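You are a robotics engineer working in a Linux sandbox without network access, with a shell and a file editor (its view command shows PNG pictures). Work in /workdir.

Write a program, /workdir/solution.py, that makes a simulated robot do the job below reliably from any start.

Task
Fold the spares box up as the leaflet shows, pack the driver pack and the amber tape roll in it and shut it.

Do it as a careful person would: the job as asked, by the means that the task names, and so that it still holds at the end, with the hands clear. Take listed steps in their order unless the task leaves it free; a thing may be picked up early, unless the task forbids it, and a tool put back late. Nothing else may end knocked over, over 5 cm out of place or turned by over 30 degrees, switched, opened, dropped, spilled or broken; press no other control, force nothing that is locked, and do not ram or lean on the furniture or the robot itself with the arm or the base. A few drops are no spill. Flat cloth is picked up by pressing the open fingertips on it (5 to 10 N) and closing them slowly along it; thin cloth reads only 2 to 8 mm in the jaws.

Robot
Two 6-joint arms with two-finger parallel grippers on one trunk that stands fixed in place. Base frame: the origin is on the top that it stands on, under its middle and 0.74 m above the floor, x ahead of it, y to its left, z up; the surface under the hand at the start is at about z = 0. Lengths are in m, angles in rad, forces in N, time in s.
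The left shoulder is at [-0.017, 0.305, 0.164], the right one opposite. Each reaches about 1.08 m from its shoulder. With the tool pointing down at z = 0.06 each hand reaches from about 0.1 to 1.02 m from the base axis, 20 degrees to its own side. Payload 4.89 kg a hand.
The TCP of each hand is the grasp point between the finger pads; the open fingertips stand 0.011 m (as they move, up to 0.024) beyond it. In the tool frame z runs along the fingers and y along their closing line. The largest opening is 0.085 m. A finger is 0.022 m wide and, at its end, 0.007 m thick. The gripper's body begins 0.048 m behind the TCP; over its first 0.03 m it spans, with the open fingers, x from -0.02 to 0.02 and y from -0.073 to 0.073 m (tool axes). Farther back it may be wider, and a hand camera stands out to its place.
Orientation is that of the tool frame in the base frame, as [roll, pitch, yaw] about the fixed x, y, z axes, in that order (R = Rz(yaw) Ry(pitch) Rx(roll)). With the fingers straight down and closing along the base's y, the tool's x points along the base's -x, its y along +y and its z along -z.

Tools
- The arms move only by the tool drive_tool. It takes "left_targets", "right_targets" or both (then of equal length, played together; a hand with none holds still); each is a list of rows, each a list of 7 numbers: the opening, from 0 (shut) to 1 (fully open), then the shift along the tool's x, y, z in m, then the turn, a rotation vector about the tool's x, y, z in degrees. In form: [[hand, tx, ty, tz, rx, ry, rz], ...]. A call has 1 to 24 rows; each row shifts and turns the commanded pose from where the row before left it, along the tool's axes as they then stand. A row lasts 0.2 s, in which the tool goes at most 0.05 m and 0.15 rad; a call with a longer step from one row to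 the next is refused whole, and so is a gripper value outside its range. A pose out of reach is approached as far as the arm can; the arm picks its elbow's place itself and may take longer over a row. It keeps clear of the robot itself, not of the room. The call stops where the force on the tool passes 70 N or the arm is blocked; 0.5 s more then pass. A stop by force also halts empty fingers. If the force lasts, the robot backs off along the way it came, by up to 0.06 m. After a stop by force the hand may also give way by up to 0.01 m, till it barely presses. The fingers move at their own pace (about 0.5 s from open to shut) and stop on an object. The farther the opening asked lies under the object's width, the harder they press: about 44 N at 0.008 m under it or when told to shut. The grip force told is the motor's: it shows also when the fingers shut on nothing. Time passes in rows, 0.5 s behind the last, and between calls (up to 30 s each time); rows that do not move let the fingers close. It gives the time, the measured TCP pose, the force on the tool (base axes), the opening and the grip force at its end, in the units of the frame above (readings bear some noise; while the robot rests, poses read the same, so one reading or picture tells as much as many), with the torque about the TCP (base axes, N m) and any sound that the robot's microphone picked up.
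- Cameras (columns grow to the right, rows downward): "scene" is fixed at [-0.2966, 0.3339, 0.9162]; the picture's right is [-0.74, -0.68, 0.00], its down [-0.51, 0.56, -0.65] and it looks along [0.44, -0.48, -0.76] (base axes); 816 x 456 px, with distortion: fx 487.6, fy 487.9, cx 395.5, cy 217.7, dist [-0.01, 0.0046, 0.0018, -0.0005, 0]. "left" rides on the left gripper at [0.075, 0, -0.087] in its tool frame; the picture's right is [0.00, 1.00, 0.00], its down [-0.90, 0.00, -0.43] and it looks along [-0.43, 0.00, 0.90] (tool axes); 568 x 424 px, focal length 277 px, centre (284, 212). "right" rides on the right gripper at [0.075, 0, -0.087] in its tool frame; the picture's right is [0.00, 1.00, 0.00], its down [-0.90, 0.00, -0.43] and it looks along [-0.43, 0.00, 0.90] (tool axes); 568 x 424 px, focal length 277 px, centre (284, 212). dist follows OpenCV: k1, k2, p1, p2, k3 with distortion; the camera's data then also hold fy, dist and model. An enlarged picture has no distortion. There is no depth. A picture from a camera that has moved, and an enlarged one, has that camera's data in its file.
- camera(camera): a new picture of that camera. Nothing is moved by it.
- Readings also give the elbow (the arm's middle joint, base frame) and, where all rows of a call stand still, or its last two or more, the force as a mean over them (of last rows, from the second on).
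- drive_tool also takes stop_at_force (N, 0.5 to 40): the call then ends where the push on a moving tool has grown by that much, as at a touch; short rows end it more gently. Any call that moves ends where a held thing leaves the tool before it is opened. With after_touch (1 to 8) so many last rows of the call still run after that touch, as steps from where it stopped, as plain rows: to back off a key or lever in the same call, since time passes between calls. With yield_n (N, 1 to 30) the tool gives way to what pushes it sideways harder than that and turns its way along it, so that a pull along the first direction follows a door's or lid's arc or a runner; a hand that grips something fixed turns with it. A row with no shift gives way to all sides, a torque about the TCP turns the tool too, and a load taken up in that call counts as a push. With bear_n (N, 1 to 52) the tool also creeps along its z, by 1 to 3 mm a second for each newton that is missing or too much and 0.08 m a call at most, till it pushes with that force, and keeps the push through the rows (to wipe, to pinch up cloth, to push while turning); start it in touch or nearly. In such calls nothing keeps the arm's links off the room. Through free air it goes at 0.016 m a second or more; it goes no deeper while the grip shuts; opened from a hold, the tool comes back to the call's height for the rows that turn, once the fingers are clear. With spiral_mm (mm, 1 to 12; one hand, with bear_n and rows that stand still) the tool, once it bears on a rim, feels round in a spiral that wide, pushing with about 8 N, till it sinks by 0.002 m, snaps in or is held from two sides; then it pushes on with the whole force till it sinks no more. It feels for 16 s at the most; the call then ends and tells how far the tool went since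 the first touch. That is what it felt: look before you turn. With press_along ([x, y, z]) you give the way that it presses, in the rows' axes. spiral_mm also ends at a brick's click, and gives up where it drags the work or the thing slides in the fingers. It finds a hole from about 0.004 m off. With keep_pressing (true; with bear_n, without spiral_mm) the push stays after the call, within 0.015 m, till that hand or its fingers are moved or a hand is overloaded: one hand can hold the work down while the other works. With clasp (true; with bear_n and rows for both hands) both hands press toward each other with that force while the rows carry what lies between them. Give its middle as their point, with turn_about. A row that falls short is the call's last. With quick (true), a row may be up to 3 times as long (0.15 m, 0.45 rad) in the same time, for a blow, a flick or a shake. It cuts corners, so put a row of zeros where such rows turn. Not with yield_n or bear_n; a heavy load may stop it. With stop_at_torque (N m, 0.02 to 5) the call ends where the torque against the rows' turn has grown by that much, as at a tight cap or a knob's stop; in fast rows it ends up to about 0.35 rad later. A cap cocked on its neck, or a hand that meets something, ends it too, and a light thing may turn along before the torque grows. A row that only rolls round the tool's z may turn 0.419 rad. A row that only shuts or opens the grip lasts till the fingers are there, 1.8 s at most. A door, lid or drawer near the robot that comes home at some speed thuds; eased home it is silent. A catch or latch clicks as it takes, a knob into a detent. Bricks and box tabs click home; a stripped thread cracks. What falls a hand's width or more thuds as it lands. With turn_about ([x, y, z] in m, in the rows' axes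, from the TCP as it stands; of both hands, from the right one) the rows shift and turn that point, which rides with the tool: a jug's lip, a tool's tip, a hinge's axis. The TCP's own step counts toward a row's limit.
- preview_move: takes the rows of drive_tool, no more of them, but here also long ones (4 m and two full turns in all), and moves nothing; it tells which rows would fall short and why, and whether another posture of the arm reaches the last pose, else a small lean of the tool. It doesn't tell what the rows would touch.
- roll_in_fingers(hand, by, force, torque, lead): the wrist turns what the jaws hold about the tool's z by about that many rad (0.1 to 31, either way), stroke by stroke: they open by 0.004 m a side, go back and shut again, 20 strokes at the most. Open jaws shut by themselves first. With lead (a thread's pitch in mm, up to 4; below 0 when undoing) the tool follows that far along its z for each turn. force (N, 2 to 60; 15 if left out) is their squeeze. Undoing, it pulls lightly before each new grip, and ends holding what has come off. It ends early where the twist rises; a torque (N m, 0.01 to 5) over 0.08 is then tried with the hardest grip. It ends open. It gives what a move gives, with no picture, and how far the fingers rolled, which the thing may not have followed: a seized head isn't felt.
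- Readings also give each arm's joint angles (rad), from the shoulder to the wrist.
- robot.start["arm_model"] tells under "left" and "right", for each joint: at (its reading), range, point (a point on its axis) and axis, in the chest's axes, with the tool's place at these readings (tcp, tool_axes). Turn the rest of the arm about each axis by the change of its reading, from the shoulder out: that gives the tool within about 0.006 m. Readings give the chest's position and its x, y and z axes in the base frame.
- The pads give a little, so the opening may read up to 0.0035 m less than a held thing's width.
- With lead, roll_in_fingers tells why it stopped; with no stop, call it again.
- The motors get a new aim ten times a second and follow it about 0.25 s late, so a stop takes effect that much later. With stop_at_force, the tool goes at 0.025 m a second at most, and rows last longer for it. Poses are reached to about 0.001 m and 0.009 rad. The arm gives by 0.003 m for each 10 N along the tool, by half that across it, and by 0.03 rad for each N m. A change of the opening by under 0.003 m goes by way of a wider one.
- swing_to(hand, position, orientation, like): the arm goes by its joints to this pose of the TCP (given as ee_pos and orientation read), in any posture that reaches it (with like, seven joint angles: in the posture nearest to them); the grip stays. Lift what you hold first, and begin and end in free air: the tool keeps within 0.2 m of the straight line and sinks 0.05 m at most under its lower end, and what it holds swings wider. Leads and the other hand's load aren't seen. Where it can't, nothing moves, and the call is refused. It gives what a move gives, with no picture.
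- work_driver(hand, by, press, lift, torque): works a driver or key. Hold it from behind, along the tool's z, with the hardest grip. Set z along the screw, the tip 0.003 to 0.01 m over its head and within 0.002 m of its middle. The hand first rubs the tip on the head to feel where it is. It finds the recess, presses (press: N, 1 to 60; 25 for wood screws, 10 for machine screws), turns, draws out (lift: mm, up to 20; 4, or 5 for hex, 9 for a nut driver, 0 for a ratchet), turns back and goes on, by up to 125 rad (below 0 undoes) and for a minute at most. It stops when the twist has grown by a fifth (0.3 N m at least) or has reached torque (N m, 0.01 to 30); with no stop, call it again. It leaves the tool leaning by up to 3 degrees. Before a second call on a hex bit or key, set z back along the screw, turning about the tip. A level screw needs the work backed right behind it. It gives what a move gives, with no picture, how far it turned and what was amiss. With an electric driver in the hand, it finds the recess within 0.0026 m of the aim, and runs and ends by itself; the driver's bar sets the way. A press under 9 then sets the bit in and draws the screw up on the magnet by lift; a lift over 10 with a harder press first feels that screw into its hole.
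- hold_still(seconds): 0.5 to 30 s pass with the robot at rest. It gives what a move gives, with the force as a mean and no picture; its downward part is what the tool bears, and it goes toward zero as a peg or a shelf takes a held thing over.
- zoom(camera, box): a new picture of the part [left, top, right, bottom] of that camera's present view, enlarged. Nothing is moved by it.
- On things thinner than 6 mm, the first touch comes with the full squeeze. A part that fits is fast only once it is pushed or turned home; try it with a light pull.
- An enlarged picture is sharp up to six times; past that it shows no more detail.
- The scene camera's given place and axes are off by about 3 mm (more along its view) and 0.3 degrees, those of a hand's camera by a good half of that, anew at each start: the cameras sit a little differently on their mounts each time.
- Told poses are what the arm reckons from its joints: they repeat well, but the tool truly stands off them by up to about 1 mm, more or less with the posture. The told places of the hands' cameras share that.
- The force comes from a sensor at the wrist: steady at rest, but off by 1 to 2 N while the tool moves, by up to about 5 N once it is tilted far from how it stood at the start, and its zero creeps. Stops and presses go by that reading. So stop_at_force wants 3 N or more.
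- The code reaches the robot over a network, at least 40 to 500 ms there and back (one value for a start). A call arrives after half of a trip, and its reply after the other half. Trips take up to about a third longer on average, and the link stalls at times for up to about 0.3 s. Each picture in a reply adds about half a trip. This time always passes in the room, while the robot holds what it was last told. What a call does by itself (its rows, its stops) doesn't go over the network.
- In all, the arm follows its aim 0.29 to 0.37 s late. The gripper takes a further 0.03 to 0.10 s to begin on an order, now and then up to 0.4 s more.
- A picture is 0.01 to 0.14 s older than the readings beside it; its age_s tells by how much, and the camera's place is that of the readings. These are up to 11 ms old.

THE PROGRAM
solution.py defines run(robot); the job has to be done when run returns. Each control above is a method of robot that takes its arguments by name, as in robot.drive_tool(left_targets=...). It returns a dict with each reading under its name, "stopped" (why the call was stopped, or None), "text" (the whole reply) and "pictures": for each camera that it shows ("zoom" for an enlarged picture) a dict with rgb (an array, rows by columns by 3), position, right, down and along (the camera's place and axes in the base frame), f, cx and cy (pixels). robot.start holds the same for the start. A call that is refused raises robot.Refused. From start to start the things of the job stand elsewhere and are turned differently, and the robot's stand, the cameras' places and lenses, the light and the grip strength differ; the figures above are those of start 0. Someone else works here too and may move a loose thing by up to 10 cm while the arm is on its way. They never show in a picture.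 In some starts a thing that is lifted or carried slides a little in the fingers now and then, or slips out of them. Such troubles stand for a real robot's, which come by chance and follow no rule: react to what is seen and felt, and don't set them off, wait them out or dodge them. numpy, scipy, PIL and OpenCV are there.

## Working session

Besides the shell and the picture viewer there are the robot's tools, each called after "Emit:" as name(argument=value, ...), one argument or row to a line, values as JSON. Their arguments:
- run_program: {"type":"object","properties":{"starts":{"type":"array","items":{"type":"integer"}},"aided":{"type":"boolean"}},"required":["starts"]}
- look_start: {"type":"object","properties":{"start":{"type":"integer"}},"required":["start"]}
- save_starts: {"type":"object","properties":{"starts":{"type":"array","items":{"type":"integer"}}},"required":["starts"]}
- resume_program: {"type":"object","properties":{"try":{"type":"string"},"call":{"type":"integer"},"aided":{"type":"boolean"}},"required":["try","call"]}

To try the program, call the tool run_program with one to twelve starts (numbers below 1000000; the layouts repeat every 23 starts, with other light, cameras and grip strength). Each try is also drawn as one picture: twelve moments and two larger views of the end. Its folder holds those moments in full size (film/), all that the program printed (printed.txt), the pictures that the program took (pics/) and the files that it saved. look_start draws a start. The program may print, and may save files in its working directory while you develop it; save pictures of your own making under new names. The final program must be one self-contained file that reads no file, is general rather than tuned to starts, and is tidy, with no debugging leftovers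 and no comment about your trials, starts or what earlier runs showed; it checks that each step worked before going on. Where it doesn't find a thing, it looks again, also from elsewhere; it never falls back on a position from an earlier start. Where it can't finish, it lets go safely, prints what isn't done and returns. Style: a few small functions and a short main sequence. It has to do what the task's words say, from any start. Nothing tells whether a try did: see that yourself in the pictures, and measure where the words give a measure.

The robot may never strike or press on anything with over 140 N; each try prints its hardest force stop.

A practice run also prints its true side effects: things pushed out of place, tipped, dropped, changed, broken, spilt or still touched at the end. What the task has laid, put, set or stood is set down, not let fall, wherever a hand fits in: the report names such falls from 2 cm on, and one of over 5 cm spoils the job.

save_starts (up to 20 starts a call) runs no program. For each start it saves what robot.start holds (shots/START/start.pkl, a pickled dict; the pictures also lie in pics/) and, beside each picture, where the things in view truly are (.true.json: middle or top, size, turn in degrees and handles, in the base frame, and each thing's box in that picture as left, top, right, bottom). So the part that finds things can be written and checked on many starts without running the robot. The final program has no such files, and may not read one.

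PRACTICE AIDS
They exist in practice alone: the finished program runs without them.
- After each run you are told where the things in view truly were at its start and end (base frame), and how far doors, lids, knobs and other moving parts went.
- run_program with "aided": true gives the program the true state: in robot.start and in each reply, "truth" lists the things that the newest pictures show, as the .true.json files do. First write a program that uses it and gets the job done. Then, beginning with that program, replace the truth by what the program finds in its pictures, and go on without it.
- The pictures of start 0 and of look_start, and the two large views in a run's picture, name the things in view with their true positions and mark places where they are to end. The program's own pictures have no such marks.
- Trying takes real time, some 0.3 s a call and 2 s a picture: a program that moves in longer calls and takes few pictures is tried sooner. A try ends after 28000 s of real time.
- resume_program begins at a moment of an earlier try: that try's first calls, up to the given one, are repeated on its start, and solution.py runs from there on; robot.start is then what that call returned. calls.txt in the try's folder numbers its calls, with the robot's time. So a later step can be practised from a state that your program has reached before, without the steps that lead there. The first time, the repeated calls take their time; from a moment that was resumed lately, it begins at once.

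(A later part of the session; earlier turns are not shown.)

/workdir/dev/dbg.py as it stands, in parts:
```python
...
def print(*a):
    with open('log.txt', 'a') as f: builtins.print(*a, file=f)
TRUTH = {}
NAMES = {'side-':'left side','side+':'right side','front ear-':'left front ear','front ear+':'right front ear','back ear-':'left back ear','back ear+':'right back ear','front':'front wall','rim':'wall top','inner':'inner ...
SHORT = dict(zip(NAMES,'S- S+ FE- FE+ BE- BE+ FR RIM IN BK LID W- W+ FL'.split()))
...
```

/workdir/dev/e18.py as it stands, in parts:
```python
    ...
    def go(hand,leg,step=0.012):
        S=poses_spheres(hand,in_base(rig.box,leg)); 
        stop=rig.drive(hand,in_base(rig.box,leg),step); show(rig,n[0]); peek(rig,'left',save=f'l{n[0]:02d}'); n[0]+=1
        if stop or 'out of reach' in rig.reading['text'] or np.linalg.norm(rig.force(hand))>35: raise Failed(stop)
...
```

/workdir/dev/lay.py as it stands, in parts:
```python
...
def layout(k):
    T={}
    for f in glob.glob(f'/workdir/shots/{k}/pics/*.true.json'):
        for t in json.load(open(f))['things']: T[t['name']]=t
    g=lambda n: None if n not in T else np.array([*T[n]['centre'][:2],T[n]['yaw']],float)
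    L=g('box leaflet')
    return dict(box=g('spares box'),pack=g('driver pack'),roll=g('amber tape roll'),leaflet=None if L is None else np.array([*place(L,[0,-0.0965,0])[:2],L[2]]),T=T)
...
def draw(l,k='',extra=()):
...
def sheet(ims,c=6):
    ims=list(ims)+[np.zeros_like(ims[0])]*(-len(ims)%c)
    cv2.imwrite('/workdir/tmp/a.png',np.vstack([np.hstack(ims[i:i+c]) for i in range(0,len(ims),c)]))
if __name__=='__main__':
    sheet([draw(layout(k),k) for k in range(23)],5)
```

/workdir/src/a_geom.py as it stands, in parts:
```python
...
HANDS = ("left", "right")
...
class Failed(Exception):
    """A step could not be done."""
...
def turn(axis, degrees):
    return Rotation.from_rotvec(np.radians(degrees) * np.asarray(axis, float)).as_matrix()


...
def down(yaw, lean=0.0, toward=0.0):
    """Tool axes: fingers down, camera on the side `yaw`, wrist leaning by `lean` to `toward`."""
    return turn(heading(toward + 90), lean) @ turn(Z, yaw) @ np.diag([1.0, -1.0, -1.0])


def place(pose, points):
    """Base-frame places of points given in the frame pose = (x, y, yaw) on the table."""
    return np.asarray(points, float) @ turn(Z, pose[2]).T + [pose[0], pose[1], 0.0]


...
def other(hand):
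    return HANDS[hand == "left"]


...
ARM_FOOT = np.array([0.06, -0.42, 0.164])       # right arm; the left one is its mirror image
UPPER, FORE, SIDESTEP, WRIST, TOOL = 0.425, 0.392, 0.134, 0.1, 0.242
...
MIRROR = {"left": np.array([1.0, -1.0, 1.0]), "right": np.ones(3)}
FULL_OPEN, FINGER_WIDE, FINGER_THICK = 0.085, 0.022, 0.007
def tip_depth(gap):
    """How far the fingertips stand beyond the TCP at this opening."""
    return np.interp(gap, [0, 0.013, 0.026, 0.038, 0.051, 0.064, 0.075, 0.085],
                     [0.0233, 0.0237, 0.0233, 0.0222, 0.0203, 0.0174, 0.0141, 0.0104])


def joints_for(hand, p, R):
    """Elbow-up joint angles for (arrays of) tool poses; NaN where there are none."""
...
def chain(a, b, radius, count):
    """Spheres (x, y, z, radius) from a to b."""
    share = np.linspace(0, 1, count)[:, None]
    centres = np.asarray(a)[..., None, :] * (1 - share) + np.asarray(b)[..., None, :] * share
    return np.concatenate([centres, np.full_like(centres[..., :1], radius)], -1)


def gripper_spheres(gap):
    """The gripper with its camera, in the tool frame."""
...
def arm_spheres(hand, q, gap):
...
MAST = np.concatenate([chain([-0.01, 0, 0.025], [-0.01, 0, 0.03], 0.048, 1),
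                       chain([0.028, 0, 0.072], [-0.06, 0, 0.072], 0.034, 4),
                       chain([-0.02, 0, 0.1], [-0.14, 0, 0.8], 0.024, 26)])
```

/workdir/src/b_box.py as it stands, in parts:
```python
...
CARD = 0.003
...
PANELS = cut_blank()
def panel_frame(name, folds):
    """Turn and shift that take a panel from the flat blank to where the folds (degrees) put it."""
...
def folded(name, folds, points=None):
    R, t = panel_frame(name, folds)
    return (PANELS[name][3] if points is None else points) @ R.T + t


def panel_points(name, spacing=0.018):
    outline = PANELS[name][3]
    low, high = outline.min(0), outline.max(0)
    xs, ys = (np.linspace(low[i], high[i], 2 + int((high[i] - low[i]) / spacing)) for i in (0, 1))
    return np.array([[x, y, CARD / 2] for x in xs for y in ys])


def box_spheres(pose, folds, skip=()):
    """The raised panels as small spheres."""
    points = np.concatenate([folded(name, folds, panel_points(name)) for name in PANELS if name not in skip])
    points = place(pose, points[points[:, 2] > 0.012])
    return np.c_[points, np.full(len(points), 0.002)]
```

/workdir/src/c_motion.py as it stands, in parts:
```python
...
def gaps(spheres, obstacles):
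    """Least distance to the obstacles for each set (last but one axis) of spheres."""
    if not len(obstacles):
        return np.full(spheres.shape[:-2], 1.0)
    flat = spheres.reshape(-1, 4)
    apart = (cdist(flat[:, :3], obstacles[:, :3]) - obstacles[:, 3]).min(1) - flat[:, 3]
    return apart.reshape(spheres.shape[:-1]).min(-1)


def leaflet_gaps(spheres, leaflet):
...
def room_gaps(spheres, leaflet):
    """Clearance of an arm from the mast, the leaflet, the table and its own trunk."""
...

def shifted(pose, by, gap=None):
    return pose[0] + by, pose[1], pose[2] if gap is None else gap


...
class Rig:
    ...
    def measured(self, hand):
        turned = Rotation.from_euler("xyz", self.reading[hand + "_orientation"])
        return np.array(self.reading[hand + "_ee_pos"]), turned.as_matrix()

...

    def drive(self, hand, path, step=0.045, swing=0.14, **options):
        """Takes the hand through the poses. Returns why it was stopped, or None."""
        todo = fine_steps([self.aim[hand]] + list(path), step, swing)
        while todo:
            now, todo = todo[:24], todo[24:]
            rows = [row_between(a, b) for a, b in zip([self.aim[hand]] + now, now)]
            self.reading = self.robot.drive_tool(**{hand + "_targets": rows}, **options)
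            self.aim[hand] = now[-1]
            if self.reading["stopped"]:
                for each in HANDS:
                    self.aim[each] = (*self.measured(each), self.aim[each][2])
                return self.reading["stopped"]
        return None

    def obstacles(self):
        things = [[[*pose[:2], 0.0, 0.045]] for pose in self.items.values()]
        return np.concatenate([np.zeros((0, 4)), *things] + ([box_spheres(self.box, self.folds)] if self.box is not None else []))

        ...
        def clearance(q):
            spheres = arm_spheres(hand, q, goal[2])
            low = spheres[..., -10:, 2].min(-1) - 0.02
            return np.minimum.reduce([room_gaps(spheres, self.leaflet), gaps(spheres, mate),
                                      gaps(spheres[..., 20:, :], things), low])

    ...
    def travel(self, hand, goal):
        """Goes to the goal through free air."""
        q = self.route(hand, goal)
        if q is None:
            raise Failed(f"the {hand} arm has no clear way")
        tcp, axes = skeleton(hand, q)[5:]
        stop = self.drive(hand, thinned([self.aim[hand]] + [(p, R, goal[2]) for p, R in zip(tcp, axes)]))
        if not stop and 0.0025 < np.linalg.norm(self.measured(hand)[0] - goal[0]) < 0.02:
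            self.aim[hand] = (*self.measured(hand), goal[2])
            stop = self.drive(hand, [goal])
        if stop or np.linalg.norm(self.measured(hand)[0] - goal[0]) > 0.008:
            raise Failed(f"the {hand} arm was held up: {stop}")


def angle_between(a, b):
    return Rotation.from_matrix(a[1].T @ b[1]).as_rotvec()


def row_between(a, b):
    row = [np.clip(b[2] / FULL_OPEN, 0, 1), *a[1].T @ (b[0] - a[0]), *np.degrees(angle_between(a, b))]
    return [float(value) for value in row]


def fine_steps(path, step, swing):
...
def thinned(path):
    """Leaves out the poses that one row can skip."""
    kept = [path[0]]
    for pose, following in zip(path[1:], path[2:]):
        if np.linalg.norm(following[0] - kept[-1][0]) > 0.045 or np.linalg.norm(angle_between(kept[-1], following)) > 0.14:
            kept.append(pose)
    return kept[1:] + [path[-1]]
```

View /workdir/tmp/a.png

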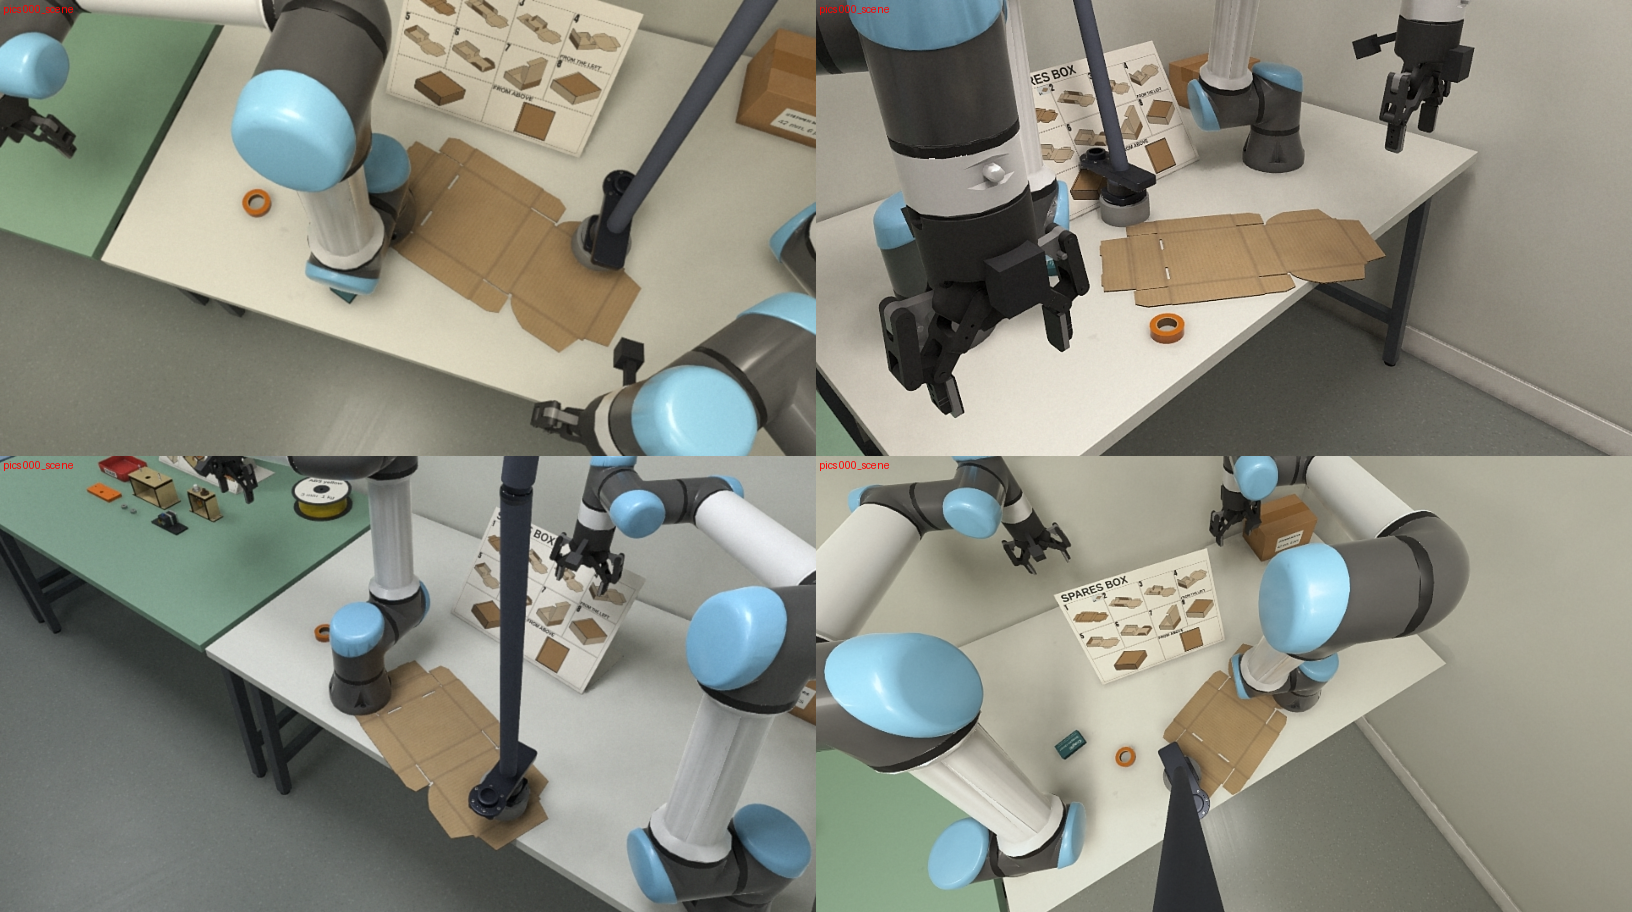

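```bash
cd /workdir && mkdir -p old && cp -r src old/src1 && python3 - <<'EOF'
s=open('src/c_motion.py').read()
a=s.index("    def drive(self"); b=s.index("    def obstacles(self")
s=s[:a]+'''    def drive(self, hand, path, step=0.045, swing=0.14):
        """Takes the hand through the poses, at most `step` metres and `swing` rad a row."""
        todo = fine_steps([self.aim[hand]] + list(path), step, swing)
        for _ in range(len(todo) + 5):
            now = todo[:24]
            rows = [row_between(a, b) for a, b in zip([self.aim[hand]] + now, now)]
            self.reading = self.robot.drive_tool(**{hand + "_targets": rows})
            stop, mate_aim = self.reading["stopped"], self.aim[other(hand)]
            if not stop and "out of reach" not in self.reading["text"]:
                self.aim[hand], todo = now[-1], todo[24:]
                if not todo:
                    return
                continue
            for each in HANDS if stop else [hand]:
                self.aim[each] = (*self.measured(each), self.aim[each][2])
            if not stop or "left the tool" not in stop:
                break
            # Card that bends between the fingers counts as lost too; the callers check their grip.
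            if self.holder == other(hand):
                self.drive(other(hand), [mate_aim], 0.005)
            reached = np.argmin([np.linalg.norm(p - self.aim[hand][0]) for p, _, _ in now])
            todo = fine_steps([self.aim[hand]] + todo[reached:], step, swing)
        raise Failed(f"the {hand} arm was held up ({stop or 'out of reach'})")

    def wait(self, seconds):
        self.reading = self.robot.hold_still(seconds=seconds)

'''+s[b:]
a=s.index("        stop = self.drive(hand, thinned("); b=s.index("\n\ndef angle_between")
s=s[:a]+'''        self.drive(hand, thinned([self.aim[hand]] + [(p, R, goal[2]) for p, R in zip(tcp, axes)]))
        if np.linalg.norm(self.measured(hand)[0] - goal[0]) > 0.0025:
            self.aim[hand] = (*self.measured(hand), goal[2])
            self.drive(hand, [goal])
'''+s[b:]
open('src/c_motion.py','w').write(s)
EOF
cat > src/e_strokes.py <<'EOF'


# ---------------------------------------------------------------- strokes
# A stroke is a list of legs (poses in the blank's frame, metres a row); a leg without poses is a
# pause in seconds. Each function lists the ways to do its job, for the planner to choose from.

HOVER, WALL_TOP, FRONT_FACE = 0.085, 0.0539, -0.0832
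SETTING_TIME = 12


def touch_pose(point, R, push, gap=0.0):
    """The pose that puts the fingertips' foremost corner or edge along `push` at the point."""
    ahead = R.T @ push
    ahead = np.where(abs(ahead) > 0.05, np.sign(ahead), 0)
    corner = [ahead[0] * FINGER_WIDE / 2, ahead[1] * (gap / 2 + FINGER_THICK), tip_depth(gap)]
    return np.asarray(point) - R @ corner, R, gap


def tip_pose(point, R, gap=0.0):
    """The pose that has the point between the fingertips."""
    return np.asarray(point) - tip_depth(gap) * R[:, 2], R, gap


def above(pose, height=HOVER):
    return shifted(pose, max(height + tip_depth(pose[2]) - pose[0][2], 0) * Z)


def arc(crease, way, radius, degrees):
    return crease + radius * (np.cos(np.radians(degrees)) * way + np.sin(np.radians(degrees)) * Z)


def sprung(degrees):
    """About where a crease comes to rest after it was folded this far."""
    return max(0.6 * (degrees - 15), 0)


def press_stroke(pose, depth=0.01):
    """Stands the shut fingers on the card and bears on it; the last two legs let go."""
    near, clear = shifted(pose, 0.01 * Z), shifted(pose, 0.01 * Z - 0.08 * pose[1][:, 2])
    return [([clear, near], 0.04), ([shifted(pose, -depth * Z)], 0.004), ([near], 0.004), ([clear], 0.04)]


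def hold_strokes(spots, *shapes):
    """Ways to hold the blank down at one of these spots, clear of the panels in these shapes."""
    raised = np.concatenate([box_spheres((0, 0, 0), folds, 0.009) for folds in shapes])
    leans = [(0, 0)] + [(22, toward) for toward in range(0, 360, 45)]
    for (x, y), (lean, toward), yaw in itertools.product(spots, leans, range(0, 360, 90)):
        stroke = press_stroke(touch_pose([x, y, CARD], down(toward + yaw, lean, toward), -Z))
        if gaps(hand_spheres(fine_steps(stroke[0][0][:1] + stroke[1][0], 0.02, 1)[:-1]), raised).min() > 0.005:
            yield stroke


def pry_legs(crease, way, length, R, upto):
    """Pushes on a flat panel's edge and takes it up by friction, so that it stays off the table."""
    at = lambda point: touch_pose(point - 0.0008 * Z, R, -way)
    outside = at(crease + (length + 0.006) * way)
    rise = [at(arc(crease, way, length - 0.007, a)) for a in np.linspace(0, upto, 7)]
    return [([above(outside), shifted(outside, 0.008 * Z)], 0.04), ([outside, outside, rise[0]] + rise, 0.005),
            ([at(crease + (length + 0.006) * way + 0.8 * length * Z)], 0.012)]


def carry_legs(crease, way, length, R, start, upto):
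    """Catches a panel that stands at about `start` by its edge and takes it over to `upto`."""
    def at(a):
        face = CARD / 2 * (np.sin(np.radians(a)) * way - np.cos(np.radians(a)) * Z)
        tip = arc(crease, way, length - 0.002, a) - 0.01 * Z if a < 90 else arc(crease, way, length - 0.012, a)
        return touch_pose(np.maximum(tip + face, [-1, -1, 0.003]), R, -way)

    outside = touch_pose(crease + (length + 0.006) * way + 0.003 * Z, R, -way)
    over = [at(a) for a in np.linspace(start, upto, 2 + int((upto - start) / 12))]
    back = [shifted(at(a), 0.004 * way) for a in np.linspace(upto - 20, sprung(upto) - 8, 4)]
    return [([outside], 0.03), (over + over[-1:], 0.01), (back + [above(shifted(back[-1], 0.008 * way))], 0.03)]


def fold_strokes(name, folds, upto, pause):
    """Ways to overbend a side wall, a wing or the flap."""
    _, crease, way, outline = PANELS[name]
    length = ((outline - crease) @ way).max()
    for along, flip in itertools.product((-0.02, 0.02), (0, 180)):
        R, at = down(np.degrees(np.arctan2(way[1], way[0])) + flip), crease + along * abs(np.cross(way, Z))
        catch, over, back = carry_legs(at, way, length, R, 22, upto)
        begin = pry_legs(at, way, length, R, 55) if folds.get(name, 0) < 15 else [([above(catch[0][0])], 0.04)]
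        yield begin + [catch, over, ([], pause), back]


def ear_strokes(name, folds, upto):
    """Ways to overbend an ear round the end of its raised side wall."""
    _, crease, way, _ = PANELS[name]
    corners = np.array([[x * 0.011, y * 0.012, z] for x in (-1, 1) for y in (-1, 1) for z in (-0.006, -0.022)])
    for yaw in range(0, 360, 45):
        R, path = down(yaw), []
        for a in [-18, *np.linspace(5, upto, 12), upto - 35, sprung(upto) + 10, sprung(upto) - 20]:
            frame, shift = panel_frame(name, {**folds, name: a})
            outward = -frame[:, 2]
            spot = frame @ (crease + 0.036 * way) + shift
            depth = CARD / 2 - (corners @ R.T @ outward).min()
            level = outward * [1, 1, 0]
            path.append(tip_pose(spot + depth * level / (level @ level), R))
        yield [([above(path[0]), path[0]], 0.04), (path[1:-3], 0.016), ([], SETTING_TIME),
               (path[-3:] + [above(path[-1])], 0.04)]


def on_inner(front, rim, inner, radius, yaw, lean=0, gap=0.0):
    """The pose with the inward finger on the inner wall's back, this far from its crease.
    With gap None the other finger is at the front wall."""
    frame, shift = panel_frame("inner", {"front": front, "rim": rim, "inner": inner})
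    tilt = turn(X, lean)
    profile = np.array([[0, 0, 0], [0, FINGER_THICK, 0], [0, 0.0125, 0.007]]) @ tilt.T
    pad = frame @ (PANELS["inner"][1] - radius * Y - CARD / 2 * Z) + shift - profile[np.argmax(profile @ frame[:, 2])]
    gap = (pad[1] - FRONT_FACE + 0.002) / tilt[1, 1] if gap is None else gap
    return tip_pose(pad - gap / 2 * tilt[:, 1], down(yaw, lean, -90), gap)


def hook_strokes():
    """Ways to raise the front wall and bend its top inward at both creases."""
    crease = PANELS["front"][1]
    for yaw in (0, 180):
        R = down(yaw)
        bend = [on_inner(*at, yaw) for at in [(90, 0, 0, 0.022), (90, 20, 10, 0.022), (90, 40, 10, 0.024),
                                              (88, 60, 10, 0.03), (85, 80, 12, 0.036)]]
        press = [[on_inner(*at, yaw)] for at in [(80, 92, 20, 0.038), (75, 92, 35, 0.038), (70, 92, 50, 0.038)]]
        back = [on_inner(*at, yaw) for at in [(70, 80, 30, 0.038), (55, 60, 25, 0.04), (35, 40, 20, 0.04)]]
        yield (pry_legs(crease, -Y, 0.1058, R, 45) + carry_legs(crease, -Y, 0.1058, R, 15, 80)[:2]
               + [([p], 0.008) for p in bend] + [(p, 0.006) for p in press] + [(back + [shifted(back[-1], 0.03 * Z)], 0.02)])


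def tuck_strokes():
    """Ways to roll the inner wall over, pinch it to the front wall and press its tabs home."""
    for yaw in (0, 180):
        R = down(yaw)
        jaw = lambda gap, z=0.006: tip_pose([0, FRONT_FACE + gap / 2, z], R, gap)
        raise_up = [on_inner(*at, 0.04, yaw, 30, 0.055) for at in [(30, 30, 25), (45, 35, 27), (60, 40, 30), (75, 43, 32), (85, 50, 35)]]
        roll = [on_inner(90, rim, inner, radius, yaw, lean, None) for rim, inner, radius, lean in
                [(55, 40, 0.036, 30), (65, 45, 0.036, 30), (70, 52, 0.036, 28), (70, 60, 0.04, 15)]]
        shut, loose = shifted(jaw(0.01), 0, 0.0), shifted(jaw(0.01), 0, 0.03)
        rim = tip_pose([0, -0.076, WALL_TOP], R)
        yield [([shifted(raise_up[0], 0.04 * Z)] + raise_up, 0.012), (roll + [jaw(0.04, 0.02)], 0.008),
               ([jaw(gap) for gap in np.linspace(0.04, 0.01, 7)] + [shut, shut], 0.005),
               ([loose, loose, above(loose, 0.07), above(shut, 0.07)], 0.03),
               ([shifted(rim, 0.004 * Z), shifted(rim, -0.014 * Z), shifted(rim, -0.014 * Z)], 0.004),
               ([shifted(rim, 0.004 * Z)], 0.004), ([above(rim)], 0.04)]


def loosen_strokes():
    """Ways to lift the lid by a wing, so that the back wall's crease gives before the lid's."""
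    for side, yaw, lean in itertools.product((1, -1), (90, 270), (0, 20)):
        def at(back, gap):
            frame, shift = panel_frame("back", {"back": back})
            p, R, _ = tip_pose([side * 0.0818, 0.225, 0.02], down(yaw, lean, 90))
            return frame @ p + shift, frame @ R, gap
        yield [([above(at(0, 0.028)), at(0, 0.028)], 0.04), ([at(a, 0.0) for a in (0, *range(0, 43, 6))], 0.03),
               ([at(42, 0.028), shifted(at(42, 0.028), 0.04 * Z)], 0.03)]


def on_lid(lid, radius, R, push):
    return touch_pose(folded("lid", {"back": 89, "lid": lid}, PANELS["lid"][1] + radius * Y - CARD / 2 * Z), R, push)


def lid_strokes():
    """Ways for the hand at the back to raise the back wall and push the lid down, in stages."""
    behind = lambda y, z, lean: touch_pose([0, y, z], down(90, lean, 90), -Y)
    push = lambda *angles: [on_lid(a, 0.07, down(90, 25, 90), -Y) for a in angles]
    for lean in (0, -15):
        rise = [behind(*at) for at in [(0.315, 0.04, lean), (0.285, 0.04, lean), (0.26, 0.08, lean), (0.24, 0.105, lean / 2),
                                       (0.2, 0.135, 0), (0.15, 0.15, 5), (0.115, 0.13, 25), (0.0835, 0.122, 25)]]
        yield [([above(rise[0], 0.13), rise[0]], 0.04), (rise, 0.016), (push(10, 20, 30, 40, 50, 58), 0.01),
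               (push(62, 66), 0.005), (push(72, 79), 0.004), (push(60, 30), 0.02)]


def guide_strokes():
    """Ways for the hand at the front to hold the tray, steer the flap in and press the lid home."""
    R, upright = down(-90, 22, -90), down(-90, 5, -90)
    hold = press_stroke(shifted(tip_pose([0, FRONT_FACE, WALL_TOP], R), 0.004 * R[:, 0]), 0.009)
    guide = lambda *spots: [touch_pose([0, y, z], upright, Y) for y, z in spots]
    home = lambda *angles: [on_lid(a, 0.14, upright, -Z) for a in angles]
    yield hold[:3] + [(guide((-0.11, 0.085)), 0.012),
                      (guide((-0.088, 0.085), (-0.078, 0.078), (-0.069, 0.07), (-0.069, 0.059)), 0.005),
                      (guide((-0.09, 0.06), (-0.09, 0.11)) + home(68, 84), 0.012), (home(91.3), 0.004), (home(60), 0.02)]


def handle_strokes(folds):
    """Ways to pinch an upright wall, to slide the box by it."""
    walls = [([side * 0.0863, y, 0.025], 90) for side, name in ((-1, "side-"), (1, "side+"))
             if 70 < folds.get(name, 0) < 110 for y in (-0.04, 0.04)]
    if folds.get("inner", 0) > 80:
        walls.append(([0, -0.0783, 0.025], 0))
    for (spot, yaw), flip, lean in itertools.product(walls, (0, 180), (0, 25, -25)):
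        shut = tip_pose(spot, down(yaw + flip, lean, yaw))
        loose = shifted(shut, 0, 0.04)
        if lean * spot[1] <= 0:
            yield [([above(loose), loose], 0.04), ([shut, shifted(shut, 0.001 * Z)], 0.01), ([shut, loose, above(loose)], 0.04)]
EOF
cat > src/f_plan.py <<'EOF'


# ---------------------------------------------------------------- planning

# step -> (how far its panel is overbent, where it then rests)
BENDS = {"side": (162, 88), "front ear": (155, 90), "back ear": (155, 90), "wing": (162, 93), "flap": (134, 68)}
LOCKED = {"side-": 89.3, "side+": 89.3, "front ear-": 90, "front ear+": 90, "front": 89.5, "rim": 90, "inner": 89}
ROOMY, TIGHT = 0.025, 0.014


def in_base(box, poses):
    spin = turn(Z, box[2])
    return [(spin @ p + [box[0], box[1], 0.0], spin @ R, gap) for p, R, gap in poses]


def after(step, folds):
    """The shape that a step is to leave."""
    if step.rstrip("+-") in BENDS:
        return {**folds, step: BENDS[step.rstrip("+-")][1]}
    return {**folds, **{"hook": {"front": 48, "rim": 50, "inner": 25}, "tuck": LOCKED, "loosen": {"back": 10},
                        "shut": {"back": 89, "lid": 91, "flap": 90}}[step]}


def ways_to(step, folds, more=0.0):
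    """The strokes for the working hand and those for the helping hand."""
    kind, side = step.rstrip("+-"), 1 if step.endswith("+") else -1
    if kind == "shut":
        return list(lid_strokes()), list(guide_strokes())
    if kind in ("hook", "tuck", "loosen"):
        strokes = {"hook": hook_strokes, "tuck": tuck_strokes, "loosen": loosen_strokes}[kind]()
        spots = [(0, -0.01)] if kind == "loosen" else [(0, 0.045), (0, 0.115)]
        return list(strokes), list(hold_strokes(spots, folds))
    upto = min(BENDS[kind][0] + more, 172)
    end = -1 if kind == "front ear" else 1
    spots = {"side": [(-side * 0.05, -0.025), (-side * 0.05, 0.025)], "flap": [(0, 0.15), (0, 0.12)],
             "wing": [(-side * 0.045, 0.18), (-side * 0.045, 0.25)]}.get(kind, [(-side * 0.03, -end * 0.04), (0, -end * 0.115)])
    strokes = ear_strokes(step, folds, upto) if "ear" in kind else fold_strokes(step, folds, upto, 0.5 if kind == "flap" else SETTING_TIME)
    return list(strokes), list(hold_strokes(spots, folds, {**folds, step: upto}))


class Choice:
    """Strokes to choose from, with their key poses stacked for checking them all at once."""

    def __init__(self, strokes):
        self.strokes = strokes
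        keys = [key_poses(stroke) for stroke in strokes]
        count = max(map(len, keys), default=0)
        keys = [poses + poses[-1:] * (count - len(poses)) for poses in keys]
        self.places, self.axes = (np.array([[pose[i] for pose in poses] for poses in keys]) for i in (0, 1))
        self.gap = max((pose[2] for poses in keys for pose in poses), default=0.0)

    def check(self, hand, box, leaflet):
        """Of the strokes in reach: their numbers, first joint angles, spheres and clearance."""
        q = joints_for(hand, place(box, self.places), turn(Z, box[2]) @ self.axes)
        usable = np.flatnonzero(abs(q[..., 5] - q[:, :1, 5]).max(1) < np.pi)
        spheres = arm_spheres(hand, q[usable], self.gap)
        return usable, q[usable, 0], spheres, room_gaps(spheres, leaflet).min(-1)


def key_poses(stroke):
    """The poses of a stroke that differ enough to be checked each."""
    keys = []
    for pose in (pose for leg, _ in stroke for pose in leg):
        ends = np.r_[pose[0], pose[0] - TOOL * pose[1][:, 2]]
        if all(np.linalg.norm(ends - kept) > 0.04 for kept, _ in keys):
            keys.append((ends, pose))
    return [pose for _, pose in keys]


def pair_up(rig, box, works, helps, enough=None):
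    """The clearest pairing of a working and a helping stroke: (clearance, working hand, its stroke, the other's).
    With `enough`, the first one that is so clear."""
    best, best_score = (-1.0, None, None, None), -1.0
    for hand in HANDS:
        numbers, starts, spheres, clear = works.check(hand, box, rig.leaflet)
        if not (clear >= (enough or TIGHT)).any():
            continue
        mates, mate_starts, mate_spheres, mate_clear = helps.check(other(hand), box, rig.leaflet)
        mate_effort = abs(mate_starts - rig.joints(other(hand))).sum(1)
        for i in np.flatnonzero(clear >= (enough or TIGHT)):
            cost = 0.0012 * (mate_effort + abs(starts[i] - rig.joints(hand)).sum())
            limit = np.minimum(mate_clear, min(clear[i], ROOMY))
            hopeful = np.flatnonzero((limit >= (enough or TIGHT)) & (limit - cost > best_score))
            for pose in spheres[i, ::-1]:
                limit[hopeful] = np.minimum(limit[hopeful], gaps(mate_spheres[hopeful, :, 13:], pose[13:]).min(-1))
                hopeful = hopeful[limit[hopeful] >= (enough or TIGHT)]
            for j in hopeful:
                if limit[j] - cost[j] > best_score:
                    best, best_score = (limit[j], hand, works.strokes[numbers[i]], helps.strokes[mates[j]]), limit[j] - cost[j]
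            if enough and best[1]:
                return best
    return best
EOF
python3 - <<'EOF'
s=open('/workdir/src/b_box.py').read()
a=s.index("def box_spheres")
s=s[:a]+'''def box_spheres(pose, folds, spacing=0.018, over=0.012):
    """The card that stands higher than `over`, as small spheres."""
    points = np.concatenate([folded(name, folds, panel_points(name, spacing)) for name in PANELS])
    points = place(pose, points[points[:, 2] > over])
    return np.c_[points, np.full(len(points), 0.002)]
'''
s=s.replace("def panel_points(name, spacing=0.018):","def panel_points(name, spacing):")
open('/workdir/src/b_box.py','w').write(s)
s=open('/workdir/src/c_motion.py').read()
s=s.replace('''def shifted(pose''','''def hand_spheres(poses):
    """Spheres of the gripper alone at each of these poses."""
    grips = [gripper_spheres(gap) for _, _, gap in poses]
    return np.array([np.c_[p + grip[:, :3] @ R.T, grip[:, 3]] for (p, R, _), grip in zip(poses, grips)])


def shifted(pose''')
s=s.replace('''    if not len(obstacles):
        return''','''    if not len(obstacles) or not spheres.size:
        return''')
open('/workdir/src/c_motion.py','w').write(s)
EOF
cat > dev/maps.py <<'EOF'
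from lay import *
import time, multiprocessing as mp
class R0:
    leaflet=None
    def joints(self,h): return np.array([0.14,-0.56,2.0,1.45,1.57,0.14])
STEPS=['side-','side+','front ear-','front ear+','back ear-','back ear+','hook','tuck','wing-','wing+','flap','loosen','shut']
CH={}; f={}
for s in STEPS:
    t=time.time(); w,h=ways_to(s,f); CH[s]=(Choice(w),Choice(h)); f=after(s,f)
    if __name__=='__main__': print(s,CH[s][0].places.shape,CH[s][1].places.shape,round(time.time()-t,2))
xs=np.arange(0.46,0.07,-0.03); ys=np.arange(0.3,-0.31,-0.04)
def one(a):
    s,yaw=a
    return np.array([[pair_up(R0(),(x,y,yaw),*CH[s],enough=0.02)[1] is not None for y in ys] for x in xs])
if __name__=='__main__':
    yaws=(90,120,150,180,210,240,270); t=time.time()
    with mp.Pool(2) as p: M=p.map(one,[(s,yaw) for yaw in yaws for s in STEPS])
    print(time.time()-t); ims=[]
    for i,yaw in enumerate(yaws):
        row=M[i*13:i*13+13]; row=row+[np.all(row[:8],0),np.all(row[8:],0)]
        for m,n in zip(row,STEPS+['TRAY','LID']):
            im=cv2.resize((m*155+100).astype(np.uint8),None,fx=7,fy=7,interpolation=0); im=np.dstack([im]*3); im[0]=0; im[:,0]=0
            cv2.putText(im,f'{n} {yaw}',(2,88),0,0.4,(0,0,160)); ims.append(im)
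    sheet(ims,15)
EOF
cd dev && python3 maps.py
```

```text
side- (4, 6, 3) (72, 2, 3) 0.02
side+ (4, 6, 3) (40, 2, 3) 0.03
front ear- (8, 6, 3) (66, 2, 3) 0.04
front ear+ (8, 6, 3) (66, 2, 3) 0.04
back ear- (8, 6, 3) (50, 2, 3) 0.04
back ear+ (8, 6, 3) (50, 2, 3) 0.05
hook (2, 8, 3) (58, 2, 3) 0.04
tuck (2, 8, 3) (57, 2, 3) 0.04
wing- (4, 5, 3) (72, 2, 3) 0.07
wing+ (4, 5, 3) (52, 2, 3) 0.09
flap (4, 4, 3) (68, 2, 3) 0.07
loosen (8, 10, 3) (34, 2, 3) 0.02
shut (2, 11, 3) (1, 7, 3) 0.0
66.58422565460205
```

View /workdir/tmp/a.png

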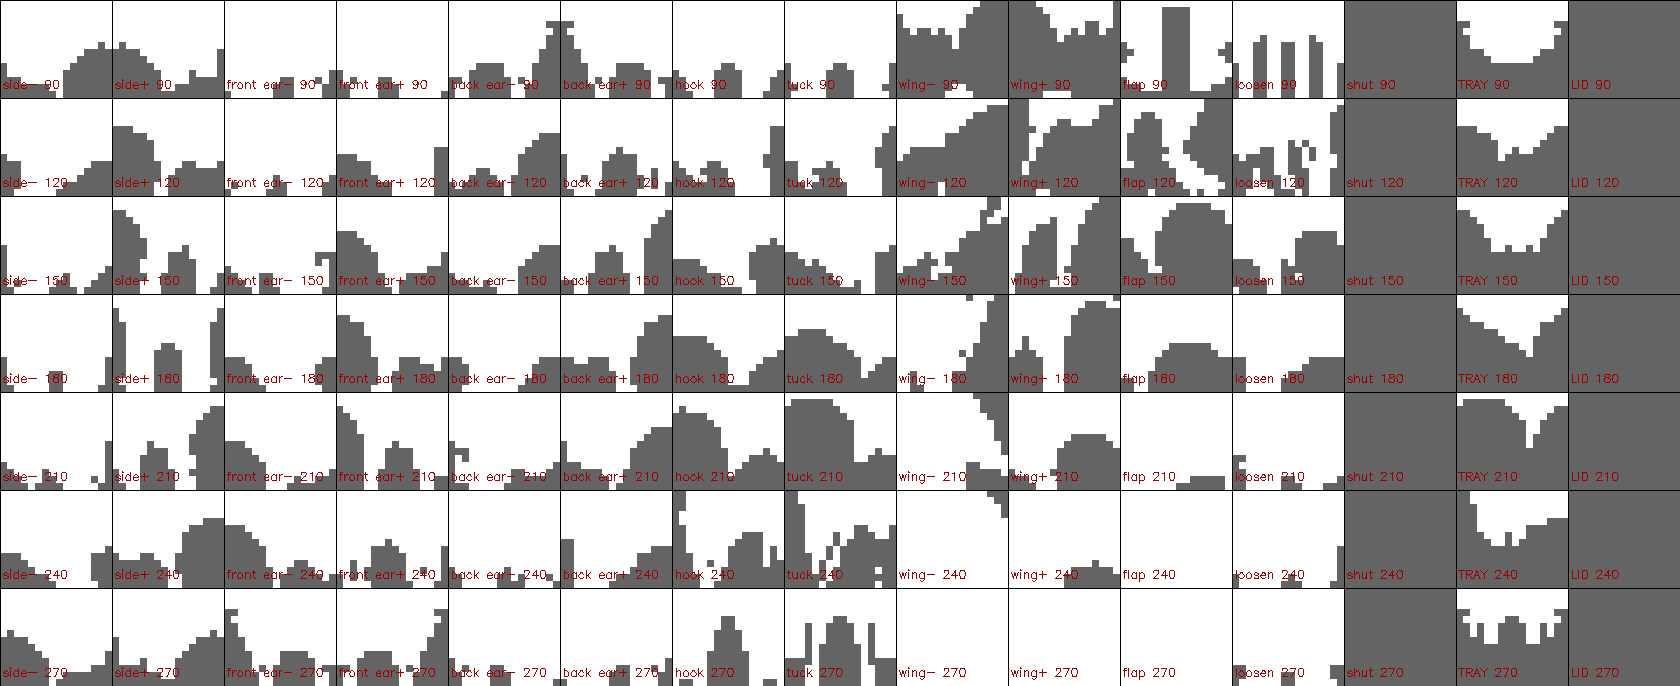

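```bash
cd /workdir/dev && python3 - <<'EOF'
from maps import *
np.set_printoptions(precision=3,suppress=True,linewidth=200)
box=(0.29,0.076,179); w,h=CH['shut']
for c,hand in ((w,'right'),(h,'left')):
    q=joints_for(hand, place(box, c.places), turn(Z, box[2]) @ c.axes); print(c.places[0],q[0]); print(c.check(hand,box,None)[3])
EOF
```

```text
[[0.    0.326 0.153]
 [0.    0.326 0.063]
 [0.    0.296 0.063]
 [0.    0.271 0.103]
 [0.    0.251 0.128]
 [0.    0.211 0.158]
 [0.    0.163 0.172]
 [0.    0.135 0.146]
 [0.    0.103 0.138]
 [0.    0.07  0.131]
 [0.    0.045 0.108]] [[ 0.153 -0.549  2.461  1.912  1.571 -1.401]
 [ 0.153 -0.357  2.642  2.285  1.571 -1.401]
 [ 0.266 -0.28   2.601  2.321  1.571 -1.288]
 [ 0.351 -0.321  2.494  2.173  1.571 -1.203]
 [ 0.413 -0.321  2.418  2.097  1.571 -1.141]
 [ 0.523 -0.27   2.298  2.029  1.571 -1.031]
 [ 0.587 -0.216  2.238  2.071  1.499 -0.964]
 [ 0.453 -0.23   2.436  2.415  1.185 -1.06 ]
 [ 0.536 -0.129  2.397  2.508  1.203 -0.972]
 [ 0.614 -0.03   2.344  2.582  1.223 -0.892]
 [ 0.666  0.078  2.319  2.684  1.237 -0.839]]
[0.069 0.107]
[[ 0.    -0.126  0.158]
 [ 0.    -0.096  0.084]
 [ 0.    -0.123  0.107]
 [ 0.    -0.091  0.1  ]
 [ 0.    -0.103  0.132]
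 [-0.    -0.037  0.133]
 [-0.    -0.047  0.095]] [[-0.027 -0.598  2.509  1.893  1.187 -1.619]
 [ 0.099 -0.356  2.643  2.319  1.188 -1.483]
 [ 0.258 -0.366  2.516  2.171  1.486 -1.329]
 [ 0.365 -0.272  2.486  2.243  1.489 -1.222]
 [ 0.326 -0.367  2.444  2.104  1.488 -1.261]
 [ 0.519 -0.209  2.346  2.179  1.494 -1.068]
 [ 0.491 -0.158  2.425  2.307  1.493 -1.095]]
[0.069]
```

```bash
cd /workdir && python3 - <<'EOF'
s=open('src/e_strokes.py').read()
a=s.index("def on_lid("); b=s.index("def handle_strokes")
s=s[:a]+'''def lid_strokes():
    """Ways for the hand at the back to raise the back wall and push the lid down, in stages."""
    R = down(90, 25, 90)
    behind = lambda y, z, lean: touch_pose([0, y, z], down(90, lean, 90), -Y)

    def push(*angles):
        frames = [panel_frame("lid", {"back": 89, "lid": a}) for a in angles]
        return [touch_pose(frame @ (PANELS["lid"][1] + (0.07 if a < 62 else 0.05) * Y - CARD / 2 * Z) + shift, R,
                           -Y if a < 62 else Y - Z) for a, (frame, shift) in zip(angles, frames)]

    for lean in (0, -15):
        rise = [behind(*at) for at in [(0.315, 0.04, lean), (0.285, 0.04, lean), (0.26, 0.08, lean), (0.24, 0.105, lean / 2),
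                                       (0.2, 0.135, 0), (0.15, 0.15, 5), (0.115, 0.13, 25), (0.0835, 0.122, 25)]]
        yield [([above(rise[0], 0.13), rise[0]], 0.04), (rise, 0.016), (push(10, 20, 30, 40, 50, 57), 0.01),
               (push(65), 0.005), (push(73, 83), 0.004), (push(89), 0.004), (push(65, 30), 0.02)]


def guide_strokes():
    """Ways for the hand at the front to hold the tray, and then to steer the flap in."""
    R, upright = down(-90, 22, -90), down(-90, 8, -90)
    hold = press_stroke(shifted(tip_pose([0, FRONT_FACE, WALL_TOP], R), 0.004 * R[:, 0]), 0.009)
    guide = lambda *spots: [touch_pose([0, y, z], upright, Y) for y, z in spots]
    yield hold[:3] + [(guide((-0.11, 0.085)), 0.012),
                      (guide((-0.088, 0.085), (-0.078, 0.078), (-0.069, 0.07), (-0.069, 0.06)), 0.005),
                      (guide((-0.09, 0.062), (-0.11, 0.11)), 0.012)]


def home_strokes():
    """Ways to press the lid flush with the walls."""
    for yaw in range(0, 360, 90):
        yield press_stroke(tip_pose([0, -0.05, WALL_TOP], down(yaw)), 0.001)


'''+s[b:]
open('src/e_strokes.py','w').write(s)
s=open('src/f_plan.py').read()
s=s.replace('''"shut": {"back": 89, "lid": 91, "flap": 90}}[step]}''','''"shut": SHUT, "home": SHUT}[step]}''')
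s=s.replace('''ROOMY, TIGHT''','''SHUT = {"back": 89, "lid": 91, "flap": 90}
STAGES = [["side-", "side+"], ["front ear-", "front ear+", "back ear-", "back ear+"], ["hook"], ["tuck"],
          ["wing-", "wing+", "flap"], ["loosen"], ["shut"]]
ROOMY, TIGHT''',1)
s+='''

def rehearsal():
    """For each step: the strokes of both hands and the card that stands or sweeps above the table."""
    folds, steps = {}, {}
    for stage in STAGES:
        for step in stage:
            shape = folds
            for sibling in stage:
                shape = shape if sibling == step else after(sibling, shape)
            moving = {"hook": "front", "tuck": "front", "loosen": "back", "shut": "back"}.get(step, step)
            swept = [box_spheres((0, 0, 0), {**shape, moving: a}, 0.03, 0.003) for a in (10, 45, 90)]
            steps[step] = (*map(Choice, ways_to(step, shape)), np.concatenate(swept))
        folds = after(step, shape)
    return steps


def moved(box, spheres):
    return np.c_[place(box, spheres[:, :3]), spheres[:, 3]]


def card_fits(rig, box, raised):
    """Whether the card is on the table here, and clear of the leaflet and the robot's feet."""
    return (rig.on_table(place(box, PANELS["floor"][3] * 0.5)).all() and gaps(moved(box, raised), FEET) > 0.012
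            and leaflet_gaps(moved(box, np.concatenate([raised, rig.outline])), rig.leaflet) > 0.01)


def step_fits(rig, box, step, enough):
    works, helps, swept = rig.steps[step]
    pressed = PANELS["lid" if step.rstrip("+-") in ("wing", "flap") else "floor"][3]
    return (rig.on_table(place(box, pressed)).all() and card_fits(rig, box, swept)
            and pair_up(rig, box, works, helps, enough)[1] is not None)


def steps_that_fit(rig, box, stages):
    """How many of the steps to come can be done with the box here."""
    count = 0
    for stage in stages:
        fit = sum(step_fits(rig, box, step, 0.022) for step in stage)
        count += fit
        if fit < len(stage):
            break
    return count


def stations(rig, stages, turning):
    """Places for the box, the most useful first."""
    turns = range(-90, 91, 15) if turning else [0]
    grid = np.array(list(itertools.product(np.arange(0.09, 0.45, 0.02), np.arange(-0.3, 0.31, 0.03), rig.box[2] + np.array(turns))))
    effort = np.linalg.norm((grid - rig.box) * [1, 1, 0.003], axis=1)
    found = []
    for i in np.argsort(effort * rig.random.uniform(0.05, 1, len(grid))):
        count = steps_that_fit(rig, grid[i], stages)
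        if count:
            found.append((count - 5 * effort[i], i))
        if len(found) == 80:
            break
    return [grid[i] for _, i in sorted(found, reverse=True)]


def slide_plan(rig, goal, strokes):
    """How to slide the box to the goal with one of the strokes: (hand, stroke, the box's way), or None."""
    choice, raised = Choice(strokes), box_spheres((0, 0, 0), rig.folds, 0.03, 0.003)
    for spread in np.linspace(0, 0.12, 25):
        via = (rig.box + goal) / 2 + spread * rig.random.normal(size=3) * [1, 1, 300 * (goal[2] != rig.box[2])]
        way = np.r_[np.linspace(rig.box, via, 7), np.linspace(via, goal, 7)[1:]]
        if not all(card_fits(rig, box, raised) for box in way[2:]):
            continue
        options = []
        for hand in HANDS:
            clear = np.full((len(way), len(strokes)), -1.0)
            rolls = np.zeros_like(clear)
            for row, roll, box in zip(clear, rolls, way):
                usable, q, _, row[usable] = choice.check(hand, box, rig.leaflet)
                roll[usable] = q[:, 5]
            score = np.minimum(clear.min(0), 0.05) - 0.003 * abs(rolls).max(0)
            options += [(score[i], i, hand) for i in np.flatnonzero((clear.min(0) > TIGHT) & (abs(np.diff(rolls, axis=0)).max(0) < 2))]
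        if options:
            _, i, hand = max(options)
            return hand, strokes[i], way
    return None
'''
open('src/f_plan.py','w').write(s)
s=open('src/a_geom.py').read()
s+='''FEET = np.concatenate([MAST] + [chain(ARM_FOOT * m - 0.15 * Z, ARM_FOOT * m, 0.078, 5) for m in MIRROR.values()])
'''
open('src/a_geom.py','w').write(s)
EOF
cat > dev/simplan.py <<'EOF'
from lay import *
import time, multiprocessing as mp
np.set_printoptions(precision=2,suppress=True,linewidth=200)
ST=rehearsal()
class R0:
    steps=ST
    def joints(self,h): return np.array([0.14,-0.56,2.0,1.45,1.57,0.14])
    def on_table(self,p): return (p[:,0]<self.edge)&(p[:,0]>-0.12)
    @property
    def outline(self):
        if getattr(self,'_k',None)!=str(self.folds): self._k=str(self.folds); self._o=box_spheres((0,0,0),self.folds,0.05,0)
        return self._o
def sim(k):
    l=layout(k); rig=R0(); rig.leaflet=l['leaflet']; rig.box=l['box']; rig.folds={}; rig.random=np.random.default_rng(0); rig.edge={1:0.29,6:0.39}.get(k,0.7)
    stages=[list(s) for s in STAGES]; out=f'{k}: {rig.box}'; t=time.time(); ex=[]
    while stages:
        step=next((s for s in stages[0] if step_fits(rig,rig.box,s,0.016)),None)
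        if step:
            rig.folds=after(step,rig.folds); stages[0].remove(step); out+=' .'
            if not stages[0]: stages.pop(0)
            continue
        hs=list(handle_strokes(rig.folds)); plan=None
        S=stations(rig,stages,bool(hs))
        for g in S[:40]:
            plan=slide_plan(rig,g,hs or list(hold_strokes([(0,0),(0.05,0),(-0.05,0),(0,-0.05),(0,0.05),(0,0.2)],{})))
            if plan: break
        if not plan: out+=f' FAIL {stages[0]} {len(S)}'; break
        rig.box=g; out+=f' {plan[0][0]}{g}'; ex.append((g,[(255,0,0),(0,160,0),(200,0,200),(0,0,0)][len(ex)%4]))
    print(out,round(time.time()-t),flush=True)
    return draw(l,k,ex)
if __name__=='__main__':
    with mp.Pool(2) as p: sheet(p.map(sim,[int(a) for a in sys.argv[1:]] or range(23),1),5)
EOF
cd dev && OMP_NUM_THREADS=1 timeout 560 python3 simplan.py | sed 's/  */ /g'
```

```text
0: [ 0.1 -0.2 -158. ] l[ 0.09 -0.15 -158. ] . . . FAIL ['front ear+', 'back ear-', 'back ear+'] 80 5
1: [ 0.02 -0.24 -18. ] l[ 0.11 -0.24 -18. ] . . . l[ 0.15 -0.21 -108. ] . . . . . l[ 0.15 0.09 -168. ] . . . . l[ 0.17 0.06 -183. ] . 9
2: [ 0.15 -0.07 175. ] l[ 0.23 -0.09 175. ] . . . . . . . . l[ 0.31 0.24 160. ] . . . . . 5
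3: [ 0.18 -0.08 -146. ] l[ 0.23 -0.09 -146. ] . . . . . . l[ 0.25 -0.27 -146. ] . . . . . . . 3
4: [ 0.25 -0.04 160. ] . . . . . . . . . . r[ 0.31 -0.03 175. ] . . . 3
6: [ 0.22 0. -37. ] . r[ 0.27 -0. 8. ] . . . . . . . . . l[ 0.27 -0. -7. ] . . . 5
7: [ 0.07 -0.16 -180. ] r[ 0.17 -0.18 -180. ] . . . . r[ 0.29 0.27 -240. ] . . . . . . r[ 0.31 0.27 -225. ] . . . 6
5: [ 0.09 -0.18 -158. ] l[ 0.09 -0.15 -158. ] . . . l[ 0.15 -0.18 -158. ] . . l[ 0.17 -0.09 -188. ] . . . r[ 0.17 0.03 -188. ] . . l[ 0.19 0.09 -173. ] . . l[ 0.17 0.06 -188. ] . 14
8: [ 0.09 -0.16 168. ] r[ 0.25 0.06 168. ] . . . . . . . . . . r[ 0.25 0.06 183. ] . . . 5
9: [ 0.23 0. 156. ] l[ 0.23 -0.15 156. ] . . . . . l[ 0.31 -0.24 216. ] . . . . . l[ 0.23 -0.21 201. ] . . . 8
10: [ 0.2 -0.15 -161. ] l[ 0.17 0.15 -161. ] . . . . r[ 0.21 -0. -206. ] . . . . . . l[ 0.25 -0. -176. ] . . . 6
11: [ 0.09 -0.2 150. ] l[ 0.13 -0.18 150. ] . . . l[ 0.25 -0. 150. ] . . . . . . . r[ 0.27 0.06 135. ] . . . 7
12: [ 0.08 0.16 -179. ] l[ 0.19 0.18 -179. ] . . . . . r[ 0.23 0.03 -194. ] . . . . . r[ 0.23 0.09 -179. ] . . . 7
13: [ 0.03 -0.17 176. ] r[ 0.19 -0.15 176. ] . . . . l[ 0.21 -0.09 176. ] . . . . l[ 0.19 -0. 176. ] . . l[ 0.21 -0. 191. ] . . . 8
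14: [ 0.08 0.23 158. ] r[ 0.23 -0.18 158. ] . . . . . l[ 0.23 -0. 173. ] . . . . . l[ 0.23 -0. 188. ] . . . 8
15: [ 0.19 -0.01 -166. ] r[ 0.19 0.15 -166. ] . . . . . l[ 0.21 0.21 -91. ] . . . . . . . . 5
17: [ 0.13 -0.17 169. ] . r[ 0.43 0.21 124. ] . . . . . . . . . . . . 4
16: [ 0.17 -0.06 -178. ] . r[ 0.27 -0. -193. ] . . . . . . . . . r[ 0.27 -0. -178. ] . . . 11
18: [ 0.16 -0.04 173. ] . l[ 0.29 -0.12 203. ] . . . . . . . . l[ 0.15 -0.18 248. ] . . . . 7
19: [ 0.19 -0.16 157. ] . . . . r[ 0.27 -0. 157. ] . . . . . . r[ 0.29 0.06 172. ] . . . 8
20: [ 0.17 -0.14 162. ] . . . . . r[ 0.33 0.21 147. ] . . . . . . . . 5
21: [ 0.06 -0.17 -157. ] l[ 0.09 -0.15 -157. ] . . . FAIL ['front ear+', 'back ear-', 'back ear+'] 80 5
22: [ 0.23 -0.12 -173. ] . . . . . r[ 0.37 0.12 -218. ] . . . . . . . . 5
```

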